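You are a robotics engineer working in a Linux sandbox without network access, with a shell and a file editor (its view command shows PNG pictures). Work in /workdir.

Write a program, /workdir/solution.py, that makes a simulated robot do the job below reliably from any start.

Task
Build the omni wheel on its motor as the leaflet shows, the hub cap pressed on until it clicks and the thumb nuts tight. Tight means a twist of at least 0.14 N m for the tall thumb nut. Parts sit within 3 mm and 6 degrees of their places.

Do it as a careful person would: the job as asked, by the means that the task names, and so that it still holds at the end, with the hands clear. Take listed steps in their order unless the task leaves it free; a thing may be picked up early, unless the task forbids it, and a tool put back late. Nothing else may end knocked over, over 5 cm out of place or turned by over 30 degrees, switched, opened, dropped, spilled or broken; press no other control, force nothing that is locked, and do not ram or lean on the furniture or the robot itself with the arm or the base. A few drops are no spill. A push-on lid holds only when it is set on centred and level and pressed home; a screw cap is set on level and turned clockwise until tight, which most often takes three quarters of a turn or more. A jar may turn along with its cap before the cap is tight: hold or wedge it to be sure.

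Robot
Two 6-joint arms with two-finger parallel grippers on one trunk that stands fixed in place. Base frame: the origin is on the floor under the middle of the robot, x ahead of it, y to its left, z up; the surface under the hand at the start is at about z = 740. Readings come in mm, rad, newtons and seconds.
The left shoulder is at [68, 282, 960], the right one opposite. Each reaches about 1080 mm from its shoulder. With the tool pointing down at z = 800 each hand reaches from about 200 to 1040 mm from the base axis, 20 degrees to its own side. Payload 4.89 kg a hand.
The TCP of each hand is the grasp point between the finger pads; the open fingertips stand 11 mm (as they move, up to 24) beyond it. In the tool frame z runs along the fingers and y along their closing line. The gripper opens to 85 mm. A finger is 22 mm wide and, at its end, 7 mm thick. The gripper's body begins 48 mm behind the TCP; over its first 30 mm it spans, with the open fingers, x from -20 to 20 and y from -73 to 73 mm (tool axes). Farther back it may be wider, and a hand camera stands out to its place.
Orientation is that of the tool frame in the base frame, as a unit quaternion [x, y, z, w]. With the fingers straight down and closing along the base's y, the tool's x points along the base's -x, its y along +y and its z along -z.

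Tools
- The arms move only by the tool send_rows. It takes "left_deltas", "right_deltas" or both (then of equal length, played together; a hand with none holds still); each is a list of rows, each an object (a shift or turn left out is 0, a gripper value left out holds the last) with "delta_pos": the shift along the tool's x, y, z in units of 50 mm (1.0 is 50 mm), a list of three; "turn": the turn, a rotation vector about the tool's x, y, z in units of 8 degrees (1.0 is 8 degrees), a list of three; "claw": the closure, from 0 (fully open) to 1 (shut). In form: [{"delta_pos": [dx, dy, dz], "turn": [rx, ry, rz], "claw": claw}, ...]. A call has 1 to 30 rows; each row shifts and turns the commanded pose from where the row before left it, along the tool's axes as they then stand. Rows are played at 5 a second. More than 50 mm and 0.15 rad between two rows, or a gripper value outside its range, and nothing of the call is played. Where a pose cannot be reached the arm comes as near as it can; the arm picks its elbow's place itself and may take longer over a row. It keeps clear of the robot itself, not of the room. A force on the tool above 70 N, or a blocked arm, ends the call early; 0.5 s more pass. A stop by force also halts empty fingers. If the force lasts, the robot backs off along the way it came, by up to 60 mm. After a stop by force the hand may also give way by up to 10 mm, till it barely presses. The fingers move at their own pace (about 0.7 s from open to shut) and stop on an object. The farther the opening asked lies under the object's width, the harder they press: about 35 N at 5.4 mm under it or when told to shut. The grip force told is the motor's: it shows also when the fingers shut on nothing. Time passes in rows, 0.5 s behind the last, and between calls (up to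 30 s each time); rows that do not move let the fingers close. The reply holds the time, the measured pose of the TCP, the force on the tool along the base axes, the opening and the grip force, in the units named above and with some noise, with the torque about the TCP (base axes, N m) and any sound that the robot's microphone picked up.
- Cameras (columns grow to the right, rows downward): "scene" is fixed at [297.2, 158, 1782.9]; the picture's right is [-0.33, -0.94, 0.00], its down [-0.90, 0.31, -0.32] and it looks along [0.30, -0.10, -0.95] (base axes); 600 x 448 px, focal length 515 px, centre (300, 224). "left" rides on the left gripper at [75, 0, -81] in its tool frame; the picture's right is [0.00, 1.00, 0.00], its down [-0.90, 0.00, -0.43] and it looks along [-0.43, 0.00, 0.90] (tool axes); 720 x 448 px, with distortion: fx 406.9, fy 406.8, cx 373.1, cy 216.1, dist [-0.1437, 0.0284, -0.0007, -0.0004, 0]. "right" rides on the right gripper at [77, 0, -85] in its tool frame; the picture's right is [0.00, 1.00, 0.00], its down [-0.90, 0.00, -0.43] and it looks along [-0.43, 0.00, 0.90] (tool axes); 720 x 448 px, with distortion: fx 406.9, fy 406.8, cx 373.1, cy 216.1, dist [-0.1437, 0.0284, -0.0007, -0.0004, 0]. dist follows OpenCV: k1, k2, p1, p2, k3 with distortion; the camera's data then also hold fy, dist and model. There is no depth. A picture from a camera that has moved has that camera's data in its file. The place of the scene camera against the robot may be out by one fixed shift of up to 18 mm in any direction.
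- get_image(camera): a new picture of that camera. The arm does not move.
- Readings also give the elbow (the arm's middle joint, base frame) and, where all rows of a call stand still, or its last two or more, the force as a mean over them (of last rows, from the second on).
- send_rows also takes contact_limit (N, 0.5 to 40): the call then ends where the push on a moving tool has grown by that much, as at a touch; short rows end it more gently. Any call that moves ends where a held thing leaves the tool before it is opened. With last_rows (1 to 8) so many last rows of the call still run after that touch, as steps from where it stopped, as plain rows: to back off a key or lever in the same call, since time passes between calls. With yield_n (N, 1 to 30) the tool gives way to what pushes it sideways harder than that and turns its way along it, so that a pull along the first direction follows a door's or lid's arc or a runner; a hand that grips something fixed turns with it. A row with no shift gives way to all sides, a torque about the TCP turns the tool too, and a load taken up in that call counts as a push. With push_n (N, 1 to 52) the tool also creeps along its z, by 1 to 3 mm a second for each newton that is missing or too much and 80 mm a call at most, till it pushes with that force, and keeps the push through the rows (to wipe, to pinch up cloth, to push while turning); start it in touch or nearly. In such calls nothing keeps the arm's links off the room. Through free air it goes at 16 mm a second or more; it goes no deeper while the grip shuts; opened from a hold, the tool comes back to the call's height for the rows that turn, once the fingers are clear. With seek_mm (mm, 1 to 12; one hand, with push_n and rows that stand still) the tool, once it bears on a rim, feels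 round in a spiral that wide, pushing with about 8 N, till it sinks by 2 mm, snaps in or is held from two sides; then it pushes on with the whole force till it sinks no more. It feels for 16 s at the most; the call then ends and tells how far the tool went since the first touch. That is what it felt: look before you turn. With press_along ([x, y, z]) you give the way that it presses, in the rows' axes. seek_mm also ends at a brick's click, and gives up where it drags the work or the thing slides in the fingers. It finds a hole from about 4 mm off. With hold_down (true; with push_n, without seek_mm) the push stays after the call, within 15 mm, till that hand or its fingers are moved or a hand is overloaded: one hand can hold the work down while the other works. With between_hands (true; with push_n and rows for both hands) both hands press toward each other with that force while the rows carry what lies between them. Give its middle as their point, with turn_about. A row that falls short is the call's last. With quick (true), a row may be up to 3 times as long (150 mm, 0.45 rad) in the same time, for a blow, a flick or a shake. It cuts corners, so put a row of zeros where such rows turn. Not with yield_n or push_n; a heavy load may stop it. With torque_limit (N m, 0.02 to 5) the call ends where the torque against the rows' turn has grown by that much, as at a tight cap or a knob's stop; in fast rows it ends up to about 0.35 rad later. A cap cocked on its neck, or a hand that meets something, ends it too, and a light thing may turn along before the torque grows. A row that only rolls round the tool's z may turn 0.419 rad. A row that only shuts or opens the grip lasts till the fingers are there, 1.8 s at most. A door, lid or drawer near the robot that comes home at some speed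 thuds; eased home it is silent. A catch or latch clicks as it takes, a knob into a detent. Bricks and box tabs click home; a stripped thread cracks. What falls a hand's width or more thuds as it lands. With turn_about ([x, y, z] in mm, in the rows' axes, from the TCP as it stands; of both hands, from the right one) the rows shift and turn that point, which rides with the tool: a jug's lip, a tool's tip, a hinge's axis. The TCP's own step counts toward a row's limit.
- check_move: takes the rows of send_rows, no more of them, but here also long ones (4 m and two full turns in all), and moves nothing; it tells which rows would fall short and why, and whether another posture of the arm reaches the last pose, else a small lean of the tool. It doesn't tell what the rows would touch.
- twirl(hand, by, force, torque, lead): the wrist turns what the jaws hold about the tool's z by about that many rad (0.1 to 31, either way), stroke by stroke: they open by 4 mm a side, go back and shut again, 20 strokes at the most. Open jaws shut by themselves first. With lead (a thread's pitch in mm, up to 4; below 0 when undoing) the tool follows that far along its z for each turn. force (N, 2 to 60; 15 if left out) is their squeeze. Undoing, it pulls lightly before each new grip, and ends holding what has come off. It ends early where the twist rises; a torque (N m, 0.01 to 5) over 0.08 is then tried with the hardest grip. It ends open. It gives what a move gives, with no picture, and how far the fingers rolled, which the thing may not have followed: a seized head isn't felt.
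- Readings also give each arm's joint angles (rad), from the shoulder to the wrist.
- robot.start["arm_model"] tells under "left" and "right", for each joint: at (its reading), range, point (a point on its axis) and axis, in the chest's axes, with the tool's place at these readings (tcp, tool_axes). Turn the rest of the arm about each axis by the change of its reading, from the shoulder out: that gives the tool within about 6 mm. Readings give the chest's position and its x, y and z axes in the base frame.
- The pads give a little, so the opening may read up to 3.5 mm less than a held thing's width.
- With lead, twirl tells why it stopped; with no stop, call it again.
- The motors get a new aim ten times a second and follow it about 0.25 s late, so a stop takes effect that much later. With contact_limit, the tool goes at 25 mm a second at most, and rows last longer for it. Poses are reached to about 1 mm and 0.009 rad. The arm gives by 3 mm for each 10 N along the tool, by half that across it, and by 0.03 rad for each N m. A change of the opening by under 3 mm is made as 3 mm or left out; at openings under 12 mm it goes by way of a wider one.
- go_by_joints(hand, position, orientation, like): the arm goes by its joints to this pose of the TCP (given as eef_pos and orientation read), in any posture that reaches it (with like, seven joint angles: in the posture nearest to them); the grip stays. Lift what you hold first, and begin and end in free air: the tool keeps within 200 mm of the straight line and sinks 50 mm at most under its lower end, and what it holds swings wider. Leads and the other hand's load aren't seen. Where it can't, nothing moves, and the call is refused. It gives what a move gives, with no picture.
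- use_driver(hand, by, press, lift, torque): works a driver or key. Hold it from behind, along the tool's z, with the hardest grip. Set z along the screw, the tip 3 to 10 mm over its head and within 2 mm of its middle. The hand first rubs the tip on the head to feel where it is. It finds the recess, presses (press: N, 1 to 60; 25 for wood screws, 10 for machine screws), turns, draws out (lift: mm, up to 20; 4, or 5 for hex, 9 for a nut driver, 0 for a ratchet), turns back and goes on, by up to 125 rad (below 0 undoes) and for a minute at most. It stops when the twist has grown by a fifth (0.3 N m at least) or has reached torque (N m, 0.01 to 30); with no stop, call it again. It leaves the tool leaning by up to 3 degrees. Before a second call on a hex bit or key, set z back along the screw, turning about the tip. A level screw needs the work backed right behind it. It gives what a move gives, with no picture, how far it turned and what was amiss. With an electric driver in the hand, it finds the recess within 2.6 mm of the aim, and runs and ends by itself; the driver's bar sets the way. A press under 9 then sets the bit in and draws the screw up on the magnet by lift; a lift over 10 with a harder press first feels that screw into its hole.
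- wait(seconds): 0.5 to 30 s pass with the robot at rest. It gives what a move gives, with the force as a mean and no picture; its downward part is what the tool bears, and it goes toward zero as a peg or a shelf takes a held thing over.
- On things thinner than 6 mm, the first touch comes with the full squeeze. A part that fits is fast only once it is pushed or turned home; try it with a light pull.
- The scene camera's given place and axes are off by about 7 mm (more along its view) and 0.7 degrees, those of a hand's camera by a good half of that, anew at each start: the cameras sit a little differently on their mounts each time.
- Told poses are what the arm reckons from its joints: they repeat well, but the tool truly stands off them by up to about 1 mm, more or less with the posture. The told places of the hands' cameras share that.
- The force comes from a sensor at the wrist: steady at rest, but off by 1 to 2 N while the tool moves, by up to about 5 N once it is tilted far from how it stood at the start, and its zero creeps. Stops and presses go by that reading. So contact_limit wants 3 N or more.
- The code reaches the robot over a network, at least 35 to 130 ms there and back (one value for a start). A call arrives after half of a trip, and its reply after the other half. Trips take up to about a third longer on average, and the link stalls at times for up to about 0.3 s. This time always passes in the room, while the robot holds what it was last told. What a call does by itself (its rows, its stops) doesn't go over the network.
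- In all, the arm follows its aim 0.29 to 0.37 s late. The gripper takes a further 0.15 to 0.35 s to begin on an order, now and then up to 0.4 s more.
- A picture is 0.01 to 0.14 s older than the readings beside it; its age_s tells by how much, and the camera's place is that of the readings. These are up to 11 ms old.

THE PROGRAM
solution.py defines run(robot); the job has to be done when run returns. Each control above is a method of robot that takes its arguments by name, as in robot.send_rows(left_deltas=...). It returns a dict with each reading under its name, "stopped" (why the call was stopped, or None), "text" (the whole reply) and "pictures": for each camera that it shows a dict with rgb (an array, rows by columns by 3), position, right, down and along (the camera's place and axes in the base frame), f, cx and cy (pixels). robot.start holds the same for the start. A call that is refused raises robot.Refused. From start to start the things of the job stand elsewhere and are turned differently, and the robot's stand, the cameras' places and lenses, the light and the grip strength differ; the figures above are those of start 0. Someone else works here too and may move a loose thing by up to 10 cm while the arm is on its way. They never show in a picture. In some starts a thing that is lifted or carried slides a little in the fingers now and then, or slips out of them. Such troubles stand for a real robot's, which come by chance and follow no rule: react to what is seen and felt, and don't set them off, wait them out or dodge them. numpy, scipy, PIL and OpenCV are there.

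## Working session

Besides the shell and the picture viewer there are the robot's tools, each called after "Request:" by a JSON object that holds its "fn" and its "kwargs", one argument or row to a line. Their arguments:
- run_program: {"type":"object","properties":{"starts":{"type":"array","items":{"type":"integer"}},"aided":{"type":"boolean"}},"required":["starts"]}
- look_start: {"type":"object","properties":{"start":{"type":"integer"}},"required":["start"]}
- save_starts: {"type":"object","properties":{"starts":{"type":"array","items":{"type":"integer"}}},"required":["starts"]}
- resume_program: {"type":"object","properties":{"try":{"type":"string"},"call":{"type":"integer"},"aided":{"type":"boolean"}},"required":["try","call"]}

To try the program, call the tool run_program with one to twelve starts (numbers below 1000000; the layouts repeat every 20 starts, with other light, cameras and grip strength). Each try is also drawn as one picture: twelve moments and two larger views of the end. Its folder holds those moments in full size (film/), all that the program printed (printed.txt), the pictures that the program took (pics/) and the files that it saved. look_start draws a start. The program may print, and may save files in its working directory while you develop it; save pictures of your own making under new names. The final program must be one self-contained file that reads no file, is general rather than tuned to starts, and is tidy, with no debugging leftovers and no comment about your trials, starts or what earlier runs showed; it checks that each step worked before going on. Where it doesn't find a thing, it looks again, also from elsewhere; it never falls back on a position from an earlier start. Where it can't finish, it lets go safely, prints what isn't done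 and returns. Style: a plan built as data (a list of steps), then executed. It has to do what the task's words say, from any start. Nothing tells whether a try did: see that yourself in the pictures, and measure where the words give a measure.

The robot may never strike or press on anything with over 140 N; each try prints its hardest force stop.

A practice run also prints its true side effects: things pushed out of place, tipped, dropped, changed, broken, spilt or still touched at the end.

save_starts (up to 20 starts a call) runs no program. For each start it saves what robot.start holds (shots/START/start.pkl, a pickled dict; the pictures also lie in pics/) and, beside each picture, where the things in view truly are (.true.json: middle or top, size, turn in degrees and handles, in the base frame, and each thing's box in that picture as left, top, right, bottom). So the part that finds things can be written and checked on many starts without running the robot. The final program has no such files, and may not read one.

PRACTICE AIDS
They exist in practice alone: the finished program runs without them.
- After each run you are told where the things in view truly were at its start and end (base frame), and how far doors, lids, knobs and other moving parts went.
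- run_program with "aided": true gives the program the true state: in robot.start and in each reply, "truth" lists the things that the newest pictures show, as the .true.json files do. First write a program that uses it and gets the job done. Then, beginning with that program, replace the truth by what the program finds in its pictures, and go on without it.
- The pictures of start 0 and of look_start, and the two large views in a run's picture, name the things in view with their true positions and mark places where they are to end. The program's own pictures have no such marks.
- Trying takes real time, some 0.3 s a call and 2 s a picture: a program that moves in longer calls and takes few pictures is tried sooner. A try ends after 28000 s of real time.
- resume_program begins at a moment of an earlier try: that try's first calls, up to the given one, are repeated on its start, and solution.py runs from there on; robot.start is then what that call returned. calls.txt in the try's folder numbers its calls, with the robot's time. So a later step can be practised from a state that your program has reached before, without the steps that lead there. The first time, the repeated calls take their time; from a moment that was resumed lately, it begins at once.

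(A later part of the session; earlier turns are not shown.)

```bash
cd /workdir && cat src/60_cell.py src/65_calibrate.py src/70_fetch.py
```

```text
# ---------------------------------------------------------------- the work cell

CLUTTER = 50.0
STATIONS = [(x, y, TABLE) for y in (-300, -30, 240, 510) for x in (430, 720)]

# A place to look for a part; one that is astray may lie anyhow and on top of other things.
Lead = collections.namedtuple("Lead", "point astray")


def roof(points, posts, margin):
    """The height of the posts, grown by margin, under each point."""
    x, y, radius, top = np.reshape(posts, (-1, 4)).T
    over = np.hypot(points[:, :1] - x, points[:, 1:2] - y) < radius + margin
    return np.where(over, top + margin, TABLE).max(axis=1, initial=TABLE)


class Cell:
    """The robot and all that is known of the table."""

    def __init__(self, robot):
        readings = dict(robot.start)
        self.robot, self.sounds = robot, []
        self.arms = {name: Arm(robot, readings, self.sounds, name) for name in ("left", "right")}
        self.motor = None
        self.back = WORK_AREA[1]  # the hands stay short of this x, and so of the leaflet
        self.overview, self.overview_shift = None, np.eye(4)
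        self.leads = collections.defaultdict(list)
        self.filled = {}  # seat: the frame of its part on the motor, as it was seen
        self.begun = set()  # seats that may hold a part

    def arms_for(self, point):
        """The arms, the better one first, for work between this point and the motor."""
        return sorted(self.arms.values(), key=lambda arm: max(apart(arm.base, point), apart(arm.base, self.motor)))

    def seat_frame(self, arm, seat):
        return arm.motor @ (self.filled[seat.disc.seat] if seat.disc else np.eye(4)) @ seat.frame

    def screened(self, arm, shape, frame):
        """The shape at this frame, without the edges that other parts on the wheel or in the hand hide."""
        parts = [(Shape(SHAFT, *STUDS.members), arm.motor)]
        parts += [(seat.kind.shape, arm.motor @ place) for seat, place in self.filled.items()]
        parts += [(arm.load.kind.shape, arm.frame @ arm.load.held)] if arm.load else []
        return shape.behind(Screen(part, inverse(frame) @ place) for part, place in parts
                            if np.linalg.norm(place[:3, 3] - frame[:3, 3]) > 10)

    def posts(self):
        """Upright cylinders (x, y, radius, top) that cover the motor and all that is on it."""
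        if self.motor is None:
            return [(0, 0, 2000, TABLE + SHAFT_TOP)]
        own = [((0, 0, PLATE_TOP), 66), ((0, 0, FLANGE_TOP), 44), ((0, 0, SHAFT_TOP), 6)]
        own += [(polar(70.0, angle, 16.0), 18) for angle in (45, 135, 225, 315)]
        own += [(polar(STUD_RING, angle, STUD_TOP), 3) for angle in STUD_ANGLES]
        tops = carry(self.motor, [top for top, _ in own])
        posts = [(x, y, radius, z) for (x, y, z), (_, radius) in zip(tops, own)]
        for seat in self.begun:
            if seat in self.filled or not seat.disc:
                posts += seat.kind.posts(self.motor @ self.filled.get(seat, seat.frame))
        return posts

    def hides(self, eye, point):
        """Whether the wheel stands between the eye and a point on the table."""
        if self.motor is None or apart(point, self.motor) < RIM + 5:
            return False
        sight = point + np.arange(25, 400, 8)[:, None] * unit(eye - point)
        return bool((sight[:, 2] < roof(sight, self.posts(), 8)).any())

    def clear(self, points, posts, margin, spot, clutter=CLUTTER, trust=0.0):
        """Whether the points keep off the posts, the table, unknown clutter round the spot, and the back.

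        Within trust of the spot there is known to be room beyond the back.
        """
        away = np.hypot(*(points[:, :2] - spot[:2]).T)
        ground = TABLE + np.clip(0.6 * (away - 40), 0.5, clutter)
        wall = TABLE + 5 * (points[:, 0] - self.back) * (away > trust)
        return bool((points[:, 2] > np.max([ground, wall, roof(points, posts, margin)], axis=0)).all())

    def travel(self, arm, goal):
        """Goes straight up, low over all that is on the way, and straight down to the goal."""
        for other in self.arms.values():
            if other is not arm:
                self.park(other)
        self.cross(arm, goal)

    def cross(self, arm, goal):
        way, posts, heights = arm.way(arm.aim, goal, 42), self.posts(), []
        for frame in way:
            points = arm.body(frame, arm.width)
            if arm.load:
                points = np.concatenate([points, carry(frame @ arm.load.held, arm.load.kind.hull)])
            needed = np.maximum(roof(points, posts, 22) - 10, TABLE + CLUTTER)
            heights.append(frame[2, 3] + (needed - points[:, 2]).max())
        heights = ndimage.maximum_filter1d(heights, 3, mode="nearest")
        way = [arm.within_reach(raised(frame, max(0.0, height - frame[2, 3]))) for frame, height in zip(way, heights)]
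        arm.move(way[0], *way, way[-1], goal)

    def park(self, arm):
        if not arm.parked:
            self.cross(arm, pointing_down(PARK * (1, arm.side, 1), 0))
            arm.parked = True

    def view(self, arm, point, yaw, distance, slant=LENS_SLANT, unlike=None):
        """A picture of the point, from as near to the wish as the arm, the room and the sight allow.

        With unlike, it is taken from quite another direction than that picture.
        """
        point, posts = np.asarray(point, float), self.posts()
        changes = itertools.product(range(-180, 180, 20), (0, -10, 10, 20, 30), (0, 40, 90))
        for swing, tip, retreat in sorted(changes, key=lambda change: np.abs(change) @ (0.4, 1, 0.3)):
            frame = pointing_down((0, 0, 0), yaw + swing, slant + tip - LENS_SLANT)
            frame[:3, 3] = point - carry(frame @ LENS, (distance + retreat) * Z)
            eye = (frame @ LENS)[:3, 3]
            if unlike is not None and angle_between(eye - point, unlike.eye - point) < 28:
                continue
            if (arm.posture(frame).spare > 5 and not self.hides(eye, point)
                    and self.clear(arm.body(frame, OPEN) - 10 * Z, posts, 5, point)):
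                self.travel(arm, frame)
                if arm.width < OPEN - 4:
                    arm.grip(OPEN)
                return arm.look()
        raise Trouble(f"the {arm.name} hand cannot look there")

    def look_over(self):
        """Takes the fixed camera's picture of the table, with both arms out of the way."""
        for arm in self.arms.values():
            self.park(arm)
        self.overview = Picture(self.robot.get_image(camera="scene")["pictures"]["scene"])
        self.overview.frame = self.overview_shift @ self.overview.told
        return self.overview

    def free_spot(self, arm):
        """A bare stretch of table between the motor and this arm."""
        view = Overhead(self.look_over(), WORK_AREA, TABLE)
        bare = view.valid & (np.abs(view.grey - cv2.GaussianBlur(view.grey, (0, 0), 6)) < 0.07)
        bare &= (np.abs(view.grey - 1) < 0.25) & (np.ptp(view.rgb, axis=-1) < 0.2)
        room = ndimage.distance_transform_edt(np.pad(cv2.medianBlur(bare.astype(np.uint8), 3), 1))[1:-1, 1:-1]
        places = view.place(np.moveaxis(np.indices(room.shape), 0, -1))
        wish = self.motor[:2, 3] + 220 * unit(arm.base[:2] - self.motor[:2, 3])
        score = np.minimum(room, 90) - 0.15 * np.linalg.norm(places - wish, axis=-1)
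        score[np.linalg.norm(places - self.motor[:2, 3], axis=-1) < 170] = -np.inf
        return np.r_[places.reshape(-1, 2)[score.argmax()], TABLE]


# ---------------------------------------------------------------- finding the motor

def motor_in(picture, window):
    level, free = (20, 20, 20, 0.1, 0.1, 10), (20, 20, 20, 5, 5, 10)
    for spot in spot_motor(picture, window):
        frames = [spot @ turn(Z, yaw) for yaw in range(-45, 45, 5)]
        for reaches, keep in ((WIDE[:3], 3), (WIDE, 1)):
            frames = [fit([picture], MOTOR, frame, level, reaches) for frame in frames]
            frames = sorted(frames, key=lambda frame: -agreement([picture], MOTOR, frame))[:keep]
        frame = fit([picture], MOTOR, frames[0], free)
        if agreement([picture], MOTOR, frame) > 0.6:
            return frame
    return None


def hand_eye(pictures, seen):
    """The camera's offset from its told place, and the motor's frame, from several sightings."""
    local = [inverse(picture.frame) @ frame for picture, frame in zip(pictures, seen)]
    noise = np.array([0.25, 0.25, 0.3, 0.004, 0.004, 0.002])

    def unpack(values):
        return nudge(np.eye(4), values[:6]), upright(*values[6:])

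    def misses(values):
        mount, motor = unpack(values)
        gaps = [gap(picture.told @ mount @ frame, motor) / noise for picture, frame in zip(pictures, local)]
        return np.r_[np.ravel(gaps), (values[8] - TABLE) / 0.3, values[:3] / 15, values[3:6] / 0.03]

    first = np.r_[np.zeros(6), seen[0][:3, 3], heading(seen[0][:3, 0])]
    return unpack(optimize.least_squares(misses, first, loss="soft_l1", x_scale="jac").x)


def reading_bias(pictures):
    """The level offset between the told camera places and the told tool places."""
    rows = np.concatenate([np.c_[picture.tool[:3, :3], np.eye(3)[:, :2]] for picture in pictures])
    offsets = np.concatenate([picture.told[:3, 3] - picture.tool[:3, 3] for picture in pictures])
    return np.r_[np.linalg.lstsq(rows, offsets, rcond=None)[0][3:], 0.0]


def survey(cell):
    """Finds the motor, and how far back the parts lie."""
    overview = cell.look_over()
    discs = [spot for disc in DISCS for spot in disc.spot(overview, WORK_AREA, TABLE)[:1]]
    spots = [spot[:3, 3] for spot in spot_motor(overview, WORK_AREA)]
    for point in spots + STATIONS:
        arm = min(cell.arms.values(), key=lambda arm: apart(arm.base, point))
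        motor = motor_in(cell.view(arm, point + FLANGE_TOP * Z, 0, 310, 20), window_about(point, 200))
        if motor is not None:
            break
    else:
        raise Trouble("the motor is not to be seen")
    for spot in spots:
        if apart(spot, motor) < 45:
            cell.overview_shift = shift(*(motor[:2, 3] - spot[:2]))
    overview.frame = cell.overview_shift @ overview.told
    cell.motor = upright(*motor[:2, 3], TABLE, heading(motor[:3, 0]))
    cell.back = max([(cell.overview_shift @ disc)[0, 3] + RIM for disc in discs] + [motor[0, 3] + 2 * RIM])
    for kind in DISCS + (ROLLER, CAP):
        cell.leads[kind] = leads_in_overview(cell, kind)
    note("motor", cell.motor, "shift", cell.overview_shift[:2, 3], "back", cell.back, {k.name: len(v) for k, v in cell.leads.items()})


def calibrate(cell, name):
    """Learns how the hand's camera sits, and where the studs stand, by looking at the motor from all round."""
    arm, pictures, seen = cell.arms[name], [], []
    for yaw, slant, distance in ((0, 20, 310), (-85, 25, 235), (0, 42, 245), (85, 25, 235), (40, 12, 225)):
        picture = cell.view(arm, cell.motor[:3, 3] + FLANGE_TOP * Z, -arm.side * yaw, distance, slant)
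        frame = motor_in(picture, window_about(cell.motor[:3, 3], 110))
        if frame is not None:
            pictures.append(picture)
            seen.append(frame @ turn(Z, 90 * np.round(wrap(heading(cell.motor[:3, 0]) - heading(frame[:3, 0])) / 90)))
    if len(pictures) < 4:
        raise Trouble("the motor was lost from sight")
    arm.mount, motor = hand_eye(pictures, seen)
    for picture in pictures:
        picture.frame = picture.told @ arm.mount
    if agreement(pictures, MOTOR, motor) < 0.6:
        raise Trouble("the sightings of the motor do not agree")
    angle = max(range(-60, 60, 2), key=lambda angle: agreement(pictures[1:], STUDS, motor @ turn(Z, angle), 2.0))
    motor = fit(pictures, STUDS, motor @ turn(Z, angle), (0.02, 0.02, 0.02, 0.01, 0.01, 3), (3, 2, 2))
    for other in cell.arms.values():
        if other.motor is not None:
            motor = motor @ turn(Z, 120 * np.round(wrap(heading(other.motor[:3, 0]) - heading(motor[:3, 0])) / 120))
    bias = reading_bias(pictures)
    arm.bias, arm.aim = arm.bias + bias, shift(*bias) @ arm.aim
    cell.motor = arm.motor = motor
    note(arm.name, "mount", arm.mount, "motor", motor, "bias", bias, [agreement([p], MOTOR, motor) for p in pictures])


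# ---------------------------------------------------------------- finding a loose part

# A part's frame, and posts that cover the like parts round it.
Sighting = collections.namedtuple("Sighting", "frame neighbours")


def leads_in_overview(cell, kind):
    """Where the fixed camera saw parts of that kind; those near the motor go first, while the wheel is low."""
    points = [spot[:3, 3] for spot in kind.spot(cell.overview, WORK_AREA, TABLE)]
    if kind.round:
        points.sort(key=lambda point: (min(apart(point, cell.motor), 150), point[1]))
    if cell.filled:
        points = [point for point in points if apart(point, cell.motor) > RIM + 5
                  and not cell.hides(cell.overview.eye, point)]
    return [Lead(point, False) for point in points]


def loose_parts(cell, kind, picture, window, floors, least):
    """The frames of the parts of that kind in the picture, but for those that are seated."""
    seated = [cell.motor @ frame for seat, frame in cell.filled.items() if seat.kind is kind]
    return [frame for frame in recognise(picture, kind, window, floors, least)
            if all(off_sight(picture, frame, other) > kind.size[0] + 3 for other in seated)]


def leads_from_above(cell, kind, point, yaw):
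    """Where a hand's camera, from high above the point, sees parts of that kind."""
    arm = min(cell.arms.values(), key=lambda arm: apart(arm.base, point))
    picture = cell.view(arm, point, yaw, 370, 20)
    frames = loose_parts(cell, kind, picture, WORK_AREA, (TABLE,), 0.5)
    note("sweep", point, [(f[:2, 3].round(), round(agreement([picture], kind.shape, f), 2)) for f in frames])
    return [Lead(frame[:3, 3], False) for frame in frames if apart(frame, cell.motor) > RIM]


def search(cell, kind):
    """Gives leads: the remembered ones, those of a new overview, and those of a sweep over the table."""
    leads = cell.leads[kind]

    def used_up(more):
        leads.extend(more)
        while leads:
            yield leads.pop(0)

    yield from used_up([])
    if kind is not NUT:
        cell.look_over()
        yield from used_up(leads_in_overview(cell, kind))
    round_wheel = [(carry(cell.motor, polar(130.0, angle)), angle + 180) for angle in (-90, 180, 90, 0)]
    stations = [(np.array(station), 0) for station in STATIONS]
    for point, yaw in stations[:4] + round_wheel + stations[4:]:
        yield from used_up(leads_from_above(cell, kind, point, yaw))
    cell.look_over()
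    doubtful = leads_in_overview(cell, kind) + [Lead(cell.motor[:3, 3] + FLANGE_TOP * Z, True)]
    yield from used_up(lead._replace(astray=True) for lead in doubtful)


def floors_near(cell, point):
    """The heights at which a part that has gone astray near this point may lie."""
    floors = [TABLE, TABLE + 12, TABLE + 26]
    if apart(point, cell.motor) < 180:
        top = max([FLANGE_TOP] + [cell.filled[disc.seat][2, 3] + disc.face
                                  for disc in DISCS if disc.seat in cell.filled])
        floors += list(TABLE + np.arange(top - 15, SHAFT_TOP, 15))
    return floors


def look_again(cell, arm, kind, first, frame, distance):
    """The part's frame from this picture and a second one from another side; None if they don't bear it out."""
    point = frame[:3, 3]
    second = cell.view(arm, point, arm.azimuth(point), distance, unlike=first)
    sight = unit(point - first.eye)
    axes = sight, unit(np.cross(sight, point - second.eye))
    frames = [fit([first, second], kind.shape, slide(second, kind.shape, guess, 10, axes)[1],
                  (5, 5, 5, 10, 10, 10), (4, 3, 2, 2, 2)) for guess in (frame, frame @ FLIP)]
    frame = max(frames, key=lambda frame: agreement([first, second], kind.shape, frame))
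    shares = [agreement([picture], kind.shape, frame) for picture in (first, second)]
    note("two views", frame, heading(frame[:3, 2]), shares, [agreement([first, second], kind.shape, f) for f in frames])
    return frame if min(shares) > 0.55 and np.mean(shares) > 0.65 else None


def squared(frame):
    """A lying round part's frame, spun about its axis so that its x points down."""
    return frame if standing(frame) else frame @ turn(Z, heading(-frame[2, :2]))


def examine(cell, arm, kind, lead):
    """Looks closely at a lead. Gives a sighting of the nearest loose part, or None."""
    point, distance = lead.point, 185 + 0.6 * kind.size[0]
    floors = floors_near(cell, point) if lead.astray else (TABLE,)
    for attempt in range(3):
        picture = cell.view(arm, point, arm.azimuth(point), distance + 60 * (lead.astray and not attempt))
        frames = loose_parts(cell, kind, picture, window_about(point, 140), floors, 0.55)
        note("examine", kind.name, point, lead.astray, [(f[:3, 3].round(1), round(agreement([picture], kind.shape, f), 2)) for f in frames])
        if not frames:
            return None
        frame, *others = sorted(frames, key=lambda frame: apart(frame, point))
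        centred, point = apart(frame, point) < 35, frame[:3, 3]
        if not centred:
            continue
        if kind is NUT or not kind.rests_on_table(frame) or agreement([picture], kind.shape, frame) < 0.8:
            frame = look_again(cell, arm, kind, picture, frame, distance)
        if frame is not None:
            return Sighting(squared(frame), [post for other in others for post in kind.posts(other)])
    return None


# ---------------------------------------------------------------- choosing a grasp

# The part is taken at the tool frame grasp and let go at the tool frame place.
Route = collections.namedtuple("Route", "effort grip grasp place")


def grasps_of(kind, frame, grips):
    """Gives each grip and tool frame that takes the part with the fingertips clear of what it rests on."""
    pitches = (0, 15, -15, 25, -25, 30, -30, 35, -35, 45, -45) if kind.round else (0, 3, 6, 10, 18, 26)
    for grip in grips:
        stand = frame @ shift(z=grip.at)
        if not standing(frame):
            stand, room, yaws = stand @ turn(Y, -90), kind.size[0], (90, 270) if grip.ends else (0, 180)
        elif not grip.ends:
            stand, room = stand if frame[2, 2] > 0 else stand @ FLIP, grip.half
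            yaws = range(0, 360, 20 if kind.round else 60)
        else:
            continue
        for yaw, pitch in itertools.product(yaws, pitches):
            sine, cosine = np.sin(np.radians(pitch)), np.cos(np.radians(pitch))
            offset = 0 if grip.ends else 6 * sine
            beyond = min(grip.beyond, (room - 1.2 - (PAD_HALF - abs(offset)) * abs(sine)) / cosine)
            yield grip, stand @ pointing_down((0, 0, 0), yaw, pitch) @ shift(-offset, 0, beyond - fingertip(grip.width))


def effort(arm, frame):
    """How awkward this tool frame is for the arm; without end where it is out of reach."""
    posture = arm.posture(frame)
    if posture.spare < 1:
        return np.inf
    pointing_home = max(0, -frame[0, 2])
    failures = sum(np.abs((frame - other) * (30, 30, 30, 1)).max() < 6 for other in arm.spurned)
    return ((tool_lean(frame) / 12) ** 2 + abs(posture.roll) / 40 + max(0, 2 - posture.spare / 15)
            + 5 * pointing_home + 15 * failures)


def plan_route(cell, arm, kind, sighting, grips, goals, most_lean, clutter=CLUTTER):
    """The easiest way with room to spare to take the sighted part to one of the goals, or None."""
    frame, options = sighting.frame, []
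    for grip, grasp in grasps_of(kind, frame, grips):
        camera_over_part = grasp[2, 0] > 0.2
        options.append((effort(arm, grasp) + 4 * camera_over_part, grip, grasp))
    posts, best = cell.posts(), Route(np.inf, None, None, None)
    posts += [(x, y, radius - 3.5, top - 3) for x, y, radius, top in sighting.neighbours]
    for margin, penalty in ((7, 0), (2.5, 10)):

        def roomy(tool, grip, spot, clutter):
            return cell.clear(arm.body(tool, grip.opening), posts, margin, spot[:3, 3], clutter, trust=90)

        for cost, grip, grasp in sorted(options, key=lambda option: option[0]):
            if cost + penalty >= best.effort or not roomy(grasp, grip, frame, CLUTTER):
                continue
            for goal in goals:
                place = goal @ inverse(frame) @ grasp
                total = cost + penalty + effort(arm, place) if tool_lean(place) <= most_lean else np.inf
                if total < best.effort and (tool_lean(place) < 12 or roomy(place, grip, goal, clutter)):
                    best = Route(total, grip, grasp, place)
    return best if best.grip else None


def direct_route(cell, arm, seat, sighting):
    """The route that takes the part straight to the seat."""
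    goals = [cell.seat_frame(arm, seat) @ twin for twin in seat.kind.twins]
    return plan_route(cell, arm, seat.kind, sighting, seat.kind.grips[:1], goals, seat.lean)


def relay_route(cell, arm, seat, sighting):
    """The route that takes the part to a bare spot, and leaves it so that it has a direct route from there."""
    kind, spot = seat.kind, cell.free_spot(arm)
    rests = [upright(*spot, yaw) @ rest for rest in kind.rests
             for yaw in ([0] if kind.round and standing(rest) else range(0, 360, 30))]
    onward = [direct_route(cell, arm, seat, Sighting(rest, [])) for rest in rests]
    note("relay to", spot, [r and round(r.effort) for r in onward])
    for _, index in sorted((route.effort, index) for index, route in enumerate(onward) if route):
        goals = [rests[index] @ twin for twin in kind.twins]
        route = plan_route(cell, arm, kind, sighting, kind.grips, goals, 50, clutter=15)
        if route:
            return route
    return None


# ---------------------------------------------------------------- taking and putting down

def come_down(cell, arm, grasp, opening):
    """Brings the open fingers down round a thing, feeling for anything in their way."""
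    arm.grip(opening)
    cell.travel(arm, raised(grasp, 32))
    if not arm.feel_down(27, 6, pace=5):
        arm.settle(raised(grasp, 5), 0.7)
        arm.feel_down(arm.frame[2, 3] - grasp[2, 3], 6, pace=1.5)
    note("at grasp", gap(arm.frame, grasp)[:3], arm.readings[arm.name + "_ft_force"])
    if abs(arm.frame[2, 3] - grasp[2, 3]) > 2:
        raise Trouble("the fingers met something on their way down")


def take(cell, arm, kind, frame, route):
    grip = route.grip
    note("route", route.effort, "grasp", route.grasp, "place", route.place, "lean", tool_lean(route.grasp), tool_lean(route.place))
    arm.trying = [route.grasp]
    cell.leads[kind].insert(0, Lead(frame[:3, 3], True))
    come_down(cell, arm, route.grasp, grip.opening)
    arm.grip(0)
    note("gripped", arm.width, arm.readings[arm.name + "_grasp_force"], arm.readings[arm.name + "_ft_force"])
    if not grip.width - 3.5 < arm.width < grip.width + 1.5:
        raise Trouble(f"the fingers did not get hold of the {kind.name}")
    arm.trying = [route.place]
    cell.leads[kind].pop(0)
    held = inverse(arm.frame) @ frame
    arm.load = Load(kind, grip, shift(y=-carry(held, grip.at * Z)[1]) @ held, arm.frame)
    arm.move(raised(arm.aim, 16), pace=8)


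def put_down(cell, arm, place):
    """Sets the load down on the table and keeps a lead to it."""
    kind, point = arm.load.kind, (place @ arm.load.held)[:3, 3]
    cell.travel(arm, raised(place, 24))
    arm.feel_down(30, 4, pace=2)
    arm.release()
    cell.leads[kind].insert(0, Lead(point, True))


def fetch(cell, seat):
    """Finds a part for the seat and picks it up. Gives the arm and the tool frame that seats the part."""
    kind, relays = seat.kind, 0
    for lead in search(cell, kind):
        ways = sorted(itertools.product((direct_route, relay_route), cell.arms_for(lead.point)),
                      key=lambda way: sum(apart(frame, lead.point) < 45 for frame in way[1].spurned) // 2)
        arm = ways[0][1]
        sighting = examine(cell, arm, kind, lead) if apart(arm.base, lead.point) < 1050 else None
        for planner, other in ways:
            route = sighting and planner(cell, other, seat, sighting)
            if route and other is not arm:
                arm, sighting = other, examine(cell, other, kind, lead._replace(point=sighting.frame[:3, 3]))
                route = sighting and planner(cell, arm, seat, sighting)
            if route:
                take(cell, arm, kind, sighting.frame, route)
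                if planner is direct_route:
                    return arm, route.place
                put_down(cell, arm, route.place)
                relays += 1
                break
        if relays > 3:
            break
    raise Trouble(f"no {kind.name} to be had")
```

```bash
cd /workdir && cat src/80_steps.py src/90_plan.py; cat debug.py main_t.py main_drop.py
```

```text
# ---------------------------------------------------------------- seating a part

WIGGLES = ((0, 0), (0, 0), (1.2, 0), (-1.2, 0), (0, 0.9), (0, -0.9), (2.4, 0), (-2.4, 0))
TWISTS = (1.3, -1.3)


def review_load(arm, picture):
    """Measures how the part sits in the fingers, where it may have slid."""
    kind, expected, axes = arm.load.kind, picture.tool @ arm.load.held, picture.tool[:3, :3]
    slack = (3, 0.5, 3, 0.5, 10, 0.5) if kind.round else (9, 9, 9, 9, 9, 9)
    guesses = [nudge(expected, np.r_[0, 0, 0, np.radians(swing) * axes[:, 1]]) for swing in (0, -9, 9)]
    guesses += [slide(picture, kind.shape, guess, 10, (Y @ axes.T, Z @ axes.T))[1] for guess in guesses]
    frames = [fit([picture], kind.shape, guess, slack, reaches, axes)
              for guess in guesses for reaches in (WIDE, (3, 2, 2, 2))]
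    frame = max(frames, key=lambda frame: agreement([picture], kind.shape, frame)
                - 0.04 * min(angle_between(frame[:3, 2], expected[:3, 2]), 4))
    note("in hand", agreement([picture], kind.shape, frame), in_axes(gap(expected, frame), axes), "width", arm.width)
    if agreement([picture], kind.shape, frame) < 0.5:
        raise Trouble(f"the {kind.name} is not to be seen in the fingers")
    sight = unit(expected[:3, 3] - picture.eye)
    depth = sight @ gap(expected, frame)[:3]
    if kind is ROLLER and abs(depth) < 2.6:  # a roller's outline tells its distance no better than this
        frame = shift(*-0.8 * depth * sight) @ frame
    arm.load = arm.load._replace(held=inverse(picture.tool) @ frame)


def wheel_shift(cell, arm, picture):
    """How far the picture shows the wheel off its known place; it makes up for the arm's own error there."""
    disc = [disc for disc in DISCS if disc.seat in cell.filled][-1]
    known = arm.motor @ cell.filled[disc.seat]
    shape = cell.screened(arm, disc.shape, known)
    frame = fit([picture], shape, known, (1, 1, 0.1, 0.05, 0.05, 0.5), (4, 3, 2, 2))
    note("wheel", inverse(known) @ frame, agreement([picture], shape, frame))
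    return frame @ inverse(known) if agreement([picture], shape, frame) > 0.55 else np.eye(4)


def aligned(place, load, target):
    """The tool frame nearest to place that brings the load to the target."""
    frame = place @ load.held
    step = min((gap(frame, target @ twin) for twin in load.kind.twins), key=lambda step: np.linalg.norm(step[3:]))
    if load.kind.round:
        step[3:] -= frame[:3, 2] * (frame[:3, 2] @ step[3:])
    return nudge(frame, step) @ inverse(load.held)


def sink(arm, goal):
    """Lowers the load by touch toward the goal's height; gives how far above that it ends."""
    kind = arm.load.kind
    limit, pace = (4, 1) if kind.round else (12, 2)
    end = 2.2 if kind is CAP else -0.8  # the cap is left loose, to be pressed home afterwards
    arm.feel_down(arm.frame[2, 3] - goal[2, 3] - end, limit, pace)
    note("down", gap(goal, arm.frame)[:3], arm.readings[arm.name + "_ft_force"], np.degrees(gap(goal, arm.frame)[5]))
    return arm.frame[2, 3] - goal[2, 3]


def insert(cell, arm, seat, place):
    """Carries the load over its seat, lowers it by touch, and lets go once it is all the way in."""
    kind, hover, posts = seat.kind, seat.entry + 12, cell.posts()
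    cell.travel(arm, raised(place, hover))
    for ahead, aside in WIGGLES:
        picture = arm.look()
        review_load(arm, picture)
        error = wheel_shift(cell, arm, picture) if kind.round else np.eye(4)
        goal = aligned(place, arm.load, error @ cell.seat_frame(arm, seat))
        cramped = tool_lean(goal) > 12 and not cell.clear(arm.body(goal, arm.width + 7.5), posts, 0, goal[:3, 3])
        if cramped or tool_lean(goal) > seat.lean + 4:
            raise Trouble(f"the {kind.name} sits askew in the fingers")
        goal = shift(*polar(ahead, heading(goal[:3, 1]) - 90) + aside * goal[:3, 1]) @ goal
        cell.begun.add(seat)
        if arm.feel(raised(goal, seat.entry + 2), 10, pace=5):
            raise Trouble(f"something is in the way of the {kind.name}")
        arm.settle(raised(goal, seat.entry + 2), 0.45)
        note("settled", gap(raised(goal, seat.entry + 2), arm.frame)[:3] @ goal[:3, :3])
        height = sink(arm, goal)
        for twist in TWISTS:
            if not kind.round and seat.play[1] <= height < 12:  # on its studs, but caught on a roller's end
                twisted = goal @ arm.load.held @ turn(Z, twist) @ inverse(arm.load.held)
                arm.move(raised(twisted, height + 3), pace=4)
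                height = sink(arm, goal)
        if height < seat.play[1]:
            arm.release()
            return
        arm.move(raised(arm.aim, hover - height), pace=8)
    raise Trouble(f"the {kind.name} does not go in")


def shows_seated(cell, arm, seat, picture):
    """Whether the picture shows a part in the seat. If so, its frame is noted."""
    expected, (low, high) = cell.seat_frame(arm, seat), seat.play
    shape, picture = cell.screened(arm, seat.kind.shape, expected), picture.tinted(seat.kind.tint)
    frames = [fit([picture], shape, raised(expected, rise), seat.slack, (4, 3, 2, 2, 2))
              for rise in np.arange(0, low, -3)]
    frame = max(frames, key=lambda frame: agreement([picture], shape, frame))
    seated = (agreement([picture], shape, frame) > 0.6 and apart(frame, expected) < 2.2
              and low - 1 < frame[2, 3] - expected[2, 3] < high + 1
              and angle_between(frame[:3, 2], expected[:3, 2]) < 5)
    note("seated", seat.kind.name, seated, gap(expected, frame)[:3], angle_between(frame[:3, 2], expected[:3, 2]), agreement([picture], shape, frame))
    if seated:
        cell.filled[seat] = inverse(arm.motor) @ frame
    return seated


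def inspect(cell, arm, seat):
    """Looks at the seat, from a second side if need be; true if its part is in it."""
    cell.filled.pop(seat, None)
    kind, picture = seat.kind, None
    point = cell.seat_frame(arm, seat)[:3, 3]
    yaw = arm.posture(arm.aim).yaw if kind is ROLLER else arm.azimuth(point)
    distance, slant = 180 + 0.8 * kind.size[0], 40 if kind in (CAP, NUT) else LENS_SLANT
    for _ in range(2):
        picture = cell.view(arm, point, yaw, distance, slant, unlike=picture)
        if shows_seated(cell, arm, seat, picture):
            return True
    return False


# ---------------------------------------------------------------- the steps

TIGHT = 0.2  # N m


def wheel_arm(cell):
    return cell.arms_for(cell.motor)[0]


def fill(cell, seat):
    """Puts a part into the seat, unless one is found there."""
    if seat in cell.begun and inspect(cell, wheel_arm(cell), seat):
        return
    cell.begun.discard(seat)
    arm, place = fetch(cell, seat)
    insert(cell, arm, seat, place)
    if not inspect(cell, arm, seat):
        cell.leads[seat.kind].insert(0, Lead(cell.seat_frame(arm, seat)[:3, 3], True))
        raise Trouble(f"the {seat.kind.name} does not sit right")


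def check_rollers(cell, disc):
    """Looks that all of the disc's pockets are still filled, and fills those that are not."""
    arm = wheel_arm(cell)
    point = cell.seat_frame(arm, disc.seat)[:3, 3] + disc.face * Z
    picture = cell.view(arm, point, arm.azimuth(point), 230, 15)
    for seat in [seat for seat in disc.pockets if not shows_seated(cell, arm, seat, picture)]:
        fill(cell, seat)


def cover(cell, disc, lower):
    """Lays a disc on the rollers of the lower one, once these are all in place."""
    if disc.seat in cell.begun and inspect(cell, wheel_arm(cell), disc.seat):
        return
    if not any(lead.astray for lead in cell.leads[disc]) or disc.seat in cell.begun:
        check_rollers(cell, lower)
    fill(cell, disc.seat)


def set_cap(cell):
    cell.sounds.clear()
    fill(cell, CAP_SEAT)


def press_cap(cell):
    """Pushes the cap on with the shut fingers, harder each time, until it has clicked."""
    if CAP_SEAT not in cell.filled:
        set_cap(cell)
    arm = wheel_arm(cell)
    top = cell.seat_frame(arm, CAP_SEAT)[:3, 3] + CAP_HALF * Z
    over = pointing_down(top + (fingertip(0) + 5) * Z, arm.azimuth(top))
    cell.travel(arm, raised(over, 10))
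    arm.grip(0)
    for force in (25, 33, 40):
        arm.settle(over, 0.7)
        arm.feel_down(29, force, pace=1)
        clicked = re.search("snap|click", " ".join(cell.sounds))
        note("press", force, gap(over, arm.frame)[:3], cell.sounds)
        arm.move(over, pace=8)
        if clicked:
            break
    if not inspect(cell, arm, CAP_SEAT):
        raise Trouble("the hub cap is not on the shaft")
    if not clicked:
        raise Trouble("the hub cap did not click")


def tighten(cell, seat):
    """Spins a nut down its stud from above, with the fingertips clear of the cap, until it takes the twist."""
    if seat not in cell.filled:
        fill(cell, seat)
    arm = wheel_arm(cell)
    stud = cell.seat_frame(arm, seat)[:3, 3]
    point = np.r_[stud[:2], cell.seat_frame(arm, CAP_SEAT)[2, 3] + CAP_HALF + 2 + fingertip(2 * HEAD_RADIUS)]
    come_down(cell, arm, pointing_down(point, arm.azimuth(point) + 40), 31)
    for _ in range(6):
        stopped = arm.call("twirl", hand=arm.name, by=31, force=15, torque=TIGHT, lead=1.0)
        note("twirl", stopped, arm.frame[:3, 3] - point, arm.posture(arm.frame).roll, arm.width, arm.readings[arm.name + "_joint angles"][-1])
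        arm.aim = arm.frame
        if stopped:
            break
        arm.settle(pointing_down(point, arm.posture(arm.aim).yaw), 0.7)
    arm.follow([raised(arm.aim, 20)], 7)
    if not inspect(cell, arm, seat):
        cell.leads[NUT].insert(0, Lead(stud, True))
        raise Trouble("the thumb nut is not on its stud")
    gap_under = cell.filled[seat][2, 3] - NUT_HALF - cell.filled[BLUE.seat][2, 3] - BLUE.face
    note("gap under", gap_under, cell.sounds)
    if "rose to the torque" not in (stopped or "") or gap_under > 2:
        raise Trouble("the thumb nut is not tight")


def withdraw(cell):
    for arm in cell.arms.values():
        cell.park(arm)


# ---------------------------------------------------------------- the plan

Step = collections.namedtuple("Step", "title action arguments")

PLAN = [
    Step("find the motor", survey, ()),
    Step("learn the right camera", calibrate, ("right",)),
    Step("learn the left camera", calibrate, ("left",)),
    Step("lay the green disc", fill, (GREEN.seat,)),
    *[Step(f"lay lower roller {n}", fill, (seat,)) for n, seat in enumerate(GREEN.pockets, 1)],
    Step("lay the white disc", cover, (WHITE, GREEN)),
    *[Step(f"lay upper roller {n}", fill, (seat,)) for n, seat in enumerate(WHITE.pockets, 1)],
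    Step("lay the blue disc", cover, (BLUE, WHITE)),
    Step("set the hub cap on", set_cap, ()),
    Step("press the hub cap home", press_cap, ()),
    *[step for n, seat in enumerate(NUT_SEATS, 1) for step in (
        Step(f"set thumb nut {n} on", fill, (seat,)),
        Step(f"tighten thumb nut {n}", tighten, (seat,)))],
    *[Step(f"check that thumb nut {n} is still tight", tighten, (seat,)) for n, seat in enumerate(NUT_SEATS[:-1], 1)],
    Step("take the hands away", withdraw, ()),
]
TRIES = 7


def empty_hands(cell):
    """Puts back what is still held, and keeps a lead to what has fallen."""
    for arm in cell.arms.values():
        load, arm.load = arm.load, None
        arm.spurned, arm.trying = arm.spurned + arm.trying, []
        if load:
            arm.grip(0)
            if abs(arm.width - load.grip.width) < 4 or (load.kind.round and arm.width > 5):
                arm.load = load._replace(grip=load.grip._replace(width=arm.width))
                put_down(cell, arm, load.origin)
                continue
            below = (arm.frame @ load.held)[:3, 3]
            below[2] = roof(below[None], cell.posts(), 10)[0]
            cell.leads[load.kind].insert(0, Lead(below, True))
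        if arm.width < OPEN - 10:
            arm.grip(arm.width + 8)


def attempt(cell, step, tries):
    """Tries a step until it works, emptying the hands after each failure; false if it never does."""
    for _ in range(tries):
        try:
            step.action(cell, *step.arguments)
            return True
        except (Trouble, cell.robot.Refused) as trouble:
            print(f"{step.title}: {trouble}")
            note("!! TROUBLE", step.title, trouble)
            if step.action is not empty_hands:
                attempt(cell, Step("empty the hands", empty_hands, ()), 3)
    return False


def run(robot):
    cell = Cell(robot)
    undone = list(PLAN)
    while undone and attempt(cell, undone[0], TRIES):
        undone.pop(0)
    if undone:
        attempt(cell, PLAN[-1], 2)
        print("Not done: " + "; ".join(step.title for step in undone[:-1] or undone))
    else:
        print("The wheel is built.")


import pickle, time, traceback
np.set_printoptions(precision=2,suppress=True,linewidth=250,legacy='1.25')
DBG={'n':0,'shots':[], 't0':time.time(),'t':0,'truth':None}
def in_axes(g,axes): return np.r_[g[:3]@axes,np.degrees(g[3:])@axes]
def note(*a):
    out=[]
    for v in a:
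        if isinstance(v,np.ndarray) and v.shape==(4,4): v=np.r_[v[:3,3],Rotation.from_matrix(v[:3,:3]).as_euler('xyz',degrees=True)]
        elif isinstance(v,(list,tuple)) and len(v) and all(isinstance(x,(float,np.floating)) for x in v): v=np.array(v)
        elif isinstance(v,(float,np.floating)): v=round(float(v),2)
        out.append(str(v).replace('array',''))
    head=f"[c{DBG['n']} p{len(DBG['shots'])-1} t{DBG['t']:.0f}]"
    with open('log.txt','a') as f: print(head,*out,file=f)
    if out and out[0] in ('GAVE UP','ALL DONE'): print(head,*out)
class Spy:
    def __init__(s,r): s.r=r; s.start=r.start; s.Refused=r.Refused
    def __getattr__(s,name):
        f=getattr(s.r,name)
        def g(**k):
            DBG['n']+=1; rep=f(**k); DBG['t']=rep.get('time',DBG['t'])
            if name=='get_image': DBG['truth']=rep.get('truth')
            else:
                snd=[l for l in rep['text'].split('\n') if not re.match(r'(time|left_|right_|chest|left joints|right joints)',l)]
                if snd: note('   >>',name,' | '.join(snd)[:400].replace('the force on the tool changed by as much as was asked; the commanded pose now lies on the row\'s line, as far along as the tool got','touch'))
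            return rep
        return g
_Pinit=Picture.__init__
def _init(self,data,tool=None,width=None,mount=np.eye(4)):
    _Pinit(self,data,tool,width,mount)
    d=dict(data); d['rgb']=cv2.imencode('.png',np.asarray(data['rgb']))[1]; d['truth']=DBG['truth']
    DBG['shots'].append((d,tool,width,mount,DBG['n']))
Picture.__init__=_init
def dump():
    pickle.dump(DBG['shots'],open('shots.pkl','wb'))
    print('real time',round(time.time()-DBG['t0']),'cpu',round(time.process_time()))
def _named():
    N={'ROLLER':ROLLER,'CAP':CAP,'NUT':NUT,'CAP_SEAT':CAP_SEAT}
    for i,s in enumerate(NUT_SEATS): N[f'N{i}']=s
    for d in DISCS:
        N[d.name]=d; N[d.name+'s']=d.seat
        for i,s in enumerate(d.pockets): N[d.name+str(i)]=s
    return N
def _enc(v):
    for k,o in _named().items():
        if v is o: return '@'+k
    if isinstance(v,Lead): return ('LEAD',v.point,v.astray)
    if isinstance(v,dict): return {_enc(k):_enc(x) for k,x in v.items()}
    if isinstance(v,(list,set)): return type(v)(_enc(x) for x in v)
    return v
def _dec(v):
    if isinstance(v,str) and v[:1]=='@': return _named()[v[1:]]
    if isinstance(v,tuple) and len(v)==3 and isinstance(v[0],str) and v[0]=='LEAD': return Lead(*v[1:])
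    if isinstance(v,dict): return {_dec(k):_dec(x) for k,x in v.items()}
    if isinstance(v,(list,set)): return type(v)(_dec(x) for x in v)
    return v
def checkpoint(cell,title):
    st={'arms':{n:{k:v for k,v in a.__dict__.items() if k not in('robot','readings','sounds')} for n,a in cell.arms.items()},
        'readings':{k:v for k,v in cell.arms['left'].readings.items() if k not in('pictures','truth')},'title':title,
        'cell':{k:v for k,v in cell.__dict__.items() if k not in('robot','arms','overview')}}
    DBG.setdefault('ck',{})[DBG['n']]=pickle.dumps(_enc(st)); note('== next:',title)
    pickle.dump(DBG['ck'],open('ck.pkl','wb'))
def restore(robot,blob,n):
    import base64
    st=_dec(pickle.loads(base64.b64decode(blob)))
    spy=Spy(robot); spy.start=dict(st['readings']); spy.start.update({k:v for k,v in robot.start.items() if k!='pictures'})
    cell=Cell(spy); leads=cell.leads; cell.sounds+=st['cell'].pop('sounds',[]); cell.__dict__.update(st['cell']); leads.update(cell.leads); cell.leads=leads
    cell.__dict__.pop('spurned',0)
    for n_,d in st['arms'].items(): d.pop('sounds',0); cell.arms[n_].__dict__.update(d)
    DBG['n']=n
    return cell,st['title']
def run(robot):
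    if 'BLOB' in globals():
        cell,title=restore(robot,BLOB,NCALL); steps=PLAN[[s.title for s in PLAN].index(title):]
    else: cell,steps=Cell(Spy(robot)),PLAN
    try:
        if 'custom' in globals(): steps=custom(cell,steps)
        for step in steps:
            checkpoint(cell,step.title)
            if not attempt(cell,step,globals().get('DTRIES',4)): note('GAVE UP',step.title); attempt(cell,PLAN[-1],2); break
        else: note('ALL DONE')
    except Exception: print(traceback.format_exc())
    dump()
DTRIES=5
import random
DTRIES=4
DROP={'p':{ROLLER:.5,CAP:1,NUT:1,GREEN:1,WHITE:1,BLUE:1},'armed':False,'cell':None}
_follow=Arm.follow
def follow(self,goals,pace,rest=0,**options):
    cell=DROP['cell']
    if DROP['armed'] and self.load and len(goals)>2 and apart(goals[-1]@self.load.held,cell.motor)<80:
        DROP['armed']=False
        frames=[self.aim]
        for goal in goals: frames+=self.way(frames[-1],goal,pace)[1:]
        near=[i for i,f in enumerate(frames) if i>1 and apart(f@self.load.held,cell.motor)<self.load.kind.size[0]+105]
        i=random.choice(near); rows=[row_between(a,b) for a,b in zip(frames[:i],frames[1:i+1])]
        rows[-2]['claw']=1-(self.width+9)/OPEN; self.aim=frames[i]; self.parked=False
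        note('!! DROP',self.load.kind.name,inverse(cell.motor)@frames[i]@self.load.held)
        return self.send(rows+[{}]*3)
    return _follow(self,goals,pace,rest,**options)
Arm.follow=follow
_attempt=attempt
def attempt(cell,step,tries):
    if step.action is empty_hands or step.action is withdraw: return _attempt(cell,step,tries)
    DROP['cell']=cell
    kind=CAP if step.action is set_cap else step.arguments[0] if step.action is cover else step.arguments[0].kind if step.action is fill else None
    DROP['armed']=kind is not None and random.random()<DROP['p'][kind]
    if step.action is cover and DROP.get('lost'): step=Step(step.title,fill,(step.arguments[0].seat,))
    ok=_attempt(cell,step,tries)
    if not ok and kind in (ROLLER,CAP,NUT): note('GAVE UP',step.title); DROP['lost']=True; return True
    return ok
def custom(cell,steps):
    random.seed(int(abs(sum(cell.robot.start['left_eef_pos']))*10)+globals().get('SEED',0))
    return [s for s in steps if s.action is not tighten and s.action is not press_cap]
```

```bash
cd /workdir && for s in 41 43 46; do echo "=== $s"; grep -n "DROP\|TROUBLE\|GAVE" runs/016_start$s/log.txt | cut -c1-190; done
```

```text
=== 41
12:[c35 p12 t87] !! DROP green disc [ 49.1   55.84 131.84  -0.13  -0.15  -0.18]
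13:[c36 p12 t90] !! TROUBLE lay the green disc the green disc slipped
29:[c71 p18 t152] !! DROP roller [  54.18   31.01  134.8    63.84   89.69 -175.95]
30:[c72 p18 t156] !! TROUBLE lay lower roller 1 the roller slipped
47:[c114 p24 t240] !! DROP roller [ -0.61  60.83  84.9  -46.6   89.52 -46.3 ]
48:[c115 p24 t245] !! TROUBLE lay lower roller 2 the roller slipped
60:[c136 p30 t299] !! TROUBLE lay lower roller 2 something is in the way of the roller
68:[c153 p32 t332] !! DROP roller [-52.99  31.02 131.61 -53.74  89.65   6.06]
69:[c154 p32 t336] !! TROUBLE lay lower roller 3 the roller slipped
81:[c176 p38 t385] !! TROUBLE lay lower roller 3 something is in the way of the roller
100:[c212 p43 t452] !! DROP roller [-13.76 -93.2  131.77 -63.92  89.84 -62.09]
101:[c213 p43 t454] !! TROUBLE lay lower roller 5 the roller slipped
119:[c249 p49 t523] !! DROP roller [  -6.94   94.56  134.63 -174.34   89.64 -141.72]
121:[c250 p49 t525] !! TROUBLE lay lower roller 6 the roller slipped
143:[c285 p55 t594] !! DROP white disc [101.98  -7.23 131.64  -0.08   0.23  33.81]
144:[c286 p55 t597] !! TROUBLE lay the white disc the white disc slipped
170:[c340 p64 t698] !! DROP roller [ 31.22  54.16 117.79 -44.46  89.86 105.53]
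171:[c341 p64 t704] !! TROUBLE lay upper roller 2 the roller slipped
184:[c365 p71 t756] !! TROUBLE lay upper roller 2 something is in the way of the roller
203:[c404 p76 t827] !! DROP roller [ -66.1    79.75  124.8   168.32   89.58 -123.2 ]
205:[c405 p76 t830] !! TROUBLE lay upper roller 4 the roller slipped
224:[c440 p83 t895] !! DROP roller [ -30.59  -53.03  134.67 -144.48   89.74    5.43]
225:[c441 p83 t900] !! TROUBLE lay upper roller 5 the roller slipped
234:[c460 p87 t943] !! TROUBLE lay upper roller 5 something is in the way of the roller
260:[c503 p94 t1023] !! DROP blue disc [ -0.84  -0.55 131.46   0.29   0.17   0.11]
261:[c504 p94 t1027] !! TROUBLE lay the blue disc the blue disc slipped
276:[c536 p99 t1088] !! DROP hub cap [ -0.79  -0.54 138.43  -0.04  -0.17  45.04]
277:[c537 p99 t1092] !! TROUBLE set the hub cap on the hub cap slipped
297:[c579 p108 t1179] !! DROP thumb nut [ 25.26  -1.69 157.03   0.1    3.62   3.9 ]
298:[c580 p108 t1185] !! TROUBLE set thumb nut 1 on the thumb nut slipped
326:[c644 p124 t1347] !! DROP thumb nut [ 33.49 -28.7  171.44  -0.11  43.56 -75.52]
328:[c645 p124 t1351] !! TROUBLE set thumb nut 2 on the thumb nut slipped
331:[c652 p126 t1369] !! TROUBLE set thumb nut 2 on the right hand cannot look there
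341:[c678 p135 t1450] !! TROUBLE set thumb nut 2 on the right hand cannot look there
346:[c690 p139 t1487] !! TROUBLE set thumb nut 2 on the left hand cannot look there
347:[c690 p139 t1487] GAVE UP set thumb nut 2 on
357:[c714 p147 t1566] !! TROUBLE set thumb nut 3 on the right hand cannot look there
365:[c734 p154 t1630] !! TROUBLE set thumb nut 3 on the right hand cannot look there
403:[c818 p192 t1867] !! TROUBLE set thumb nut 3 on the left hand cannot look there
428:[c872 p216 t2061] !! TROUBLE set thumb nut 3 on the right hand cannot look there
429:[c872 p216 t2061] GAVE UP set thumb nut 3 on
=== 43
12:[c35 p12 t85] !! DROP green disc [ 20.71  28.88 131.85   0.05   0.02  -1.15]
13:[c36 p12 t88] !! TROUBLE lay the green disc the green disc slipped
71:[c127 p23 t252] !! TROUBLE lay the green disc the green disc sits askew in the fingers
81:[c148 p27 t292] !! TROUBLE lay the green disc the green disc slipped
97:[c186 p44 t372] !! TROUBLE lay the green disc no green disc to be had
98:[c186 p44 t372] GAVE UP lay the green disc
=== 46
12:[c35 p12 t89] !! DROP green disc [ 80.45 157.05  59.34   0.09  -0.13   0.49]
13:[c36 p12 t91] !! TROUBLE lay the green disc the green disc slipped
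39:[c86 p20 t189] !! DROP roller [  26.5  -104.77  110.96 -108.79   89.86 -107.99]
40:[c87 p20 t192] !! TROUBLE lay lower roller 2 the roller slipped
59:[c122 p27 t277] !! TROUBLE lay lower roller 3 the roller slipped
97:[c197 p38 t429] !! DROP roller [  29.84   -8.52  144.71 -135.3    89.85  -61.27]
98:[c198 p38 t433] !! TROUBLE lay lower roller 6 the roller slipped
122:[c237 p45 t510] !! DROP white disc [ 30.53   3.85 131.72   0.19   0.16  -0.13]
123:[c238 p45 t513] !! TROUBLE lay the white disc the white disc slipped
144:[c287 p67 t623] !! TROUBLE lay the white disc no white disc to be had
169:[c331 p88 t726] !! TROUBLE lay the white disc no white disc to be had
194:[c375 p109 t826] !! TROUBLE lay the white disc no white disc to be had
195:[c375 p109 t826] GAVE UP lay the white disc
```

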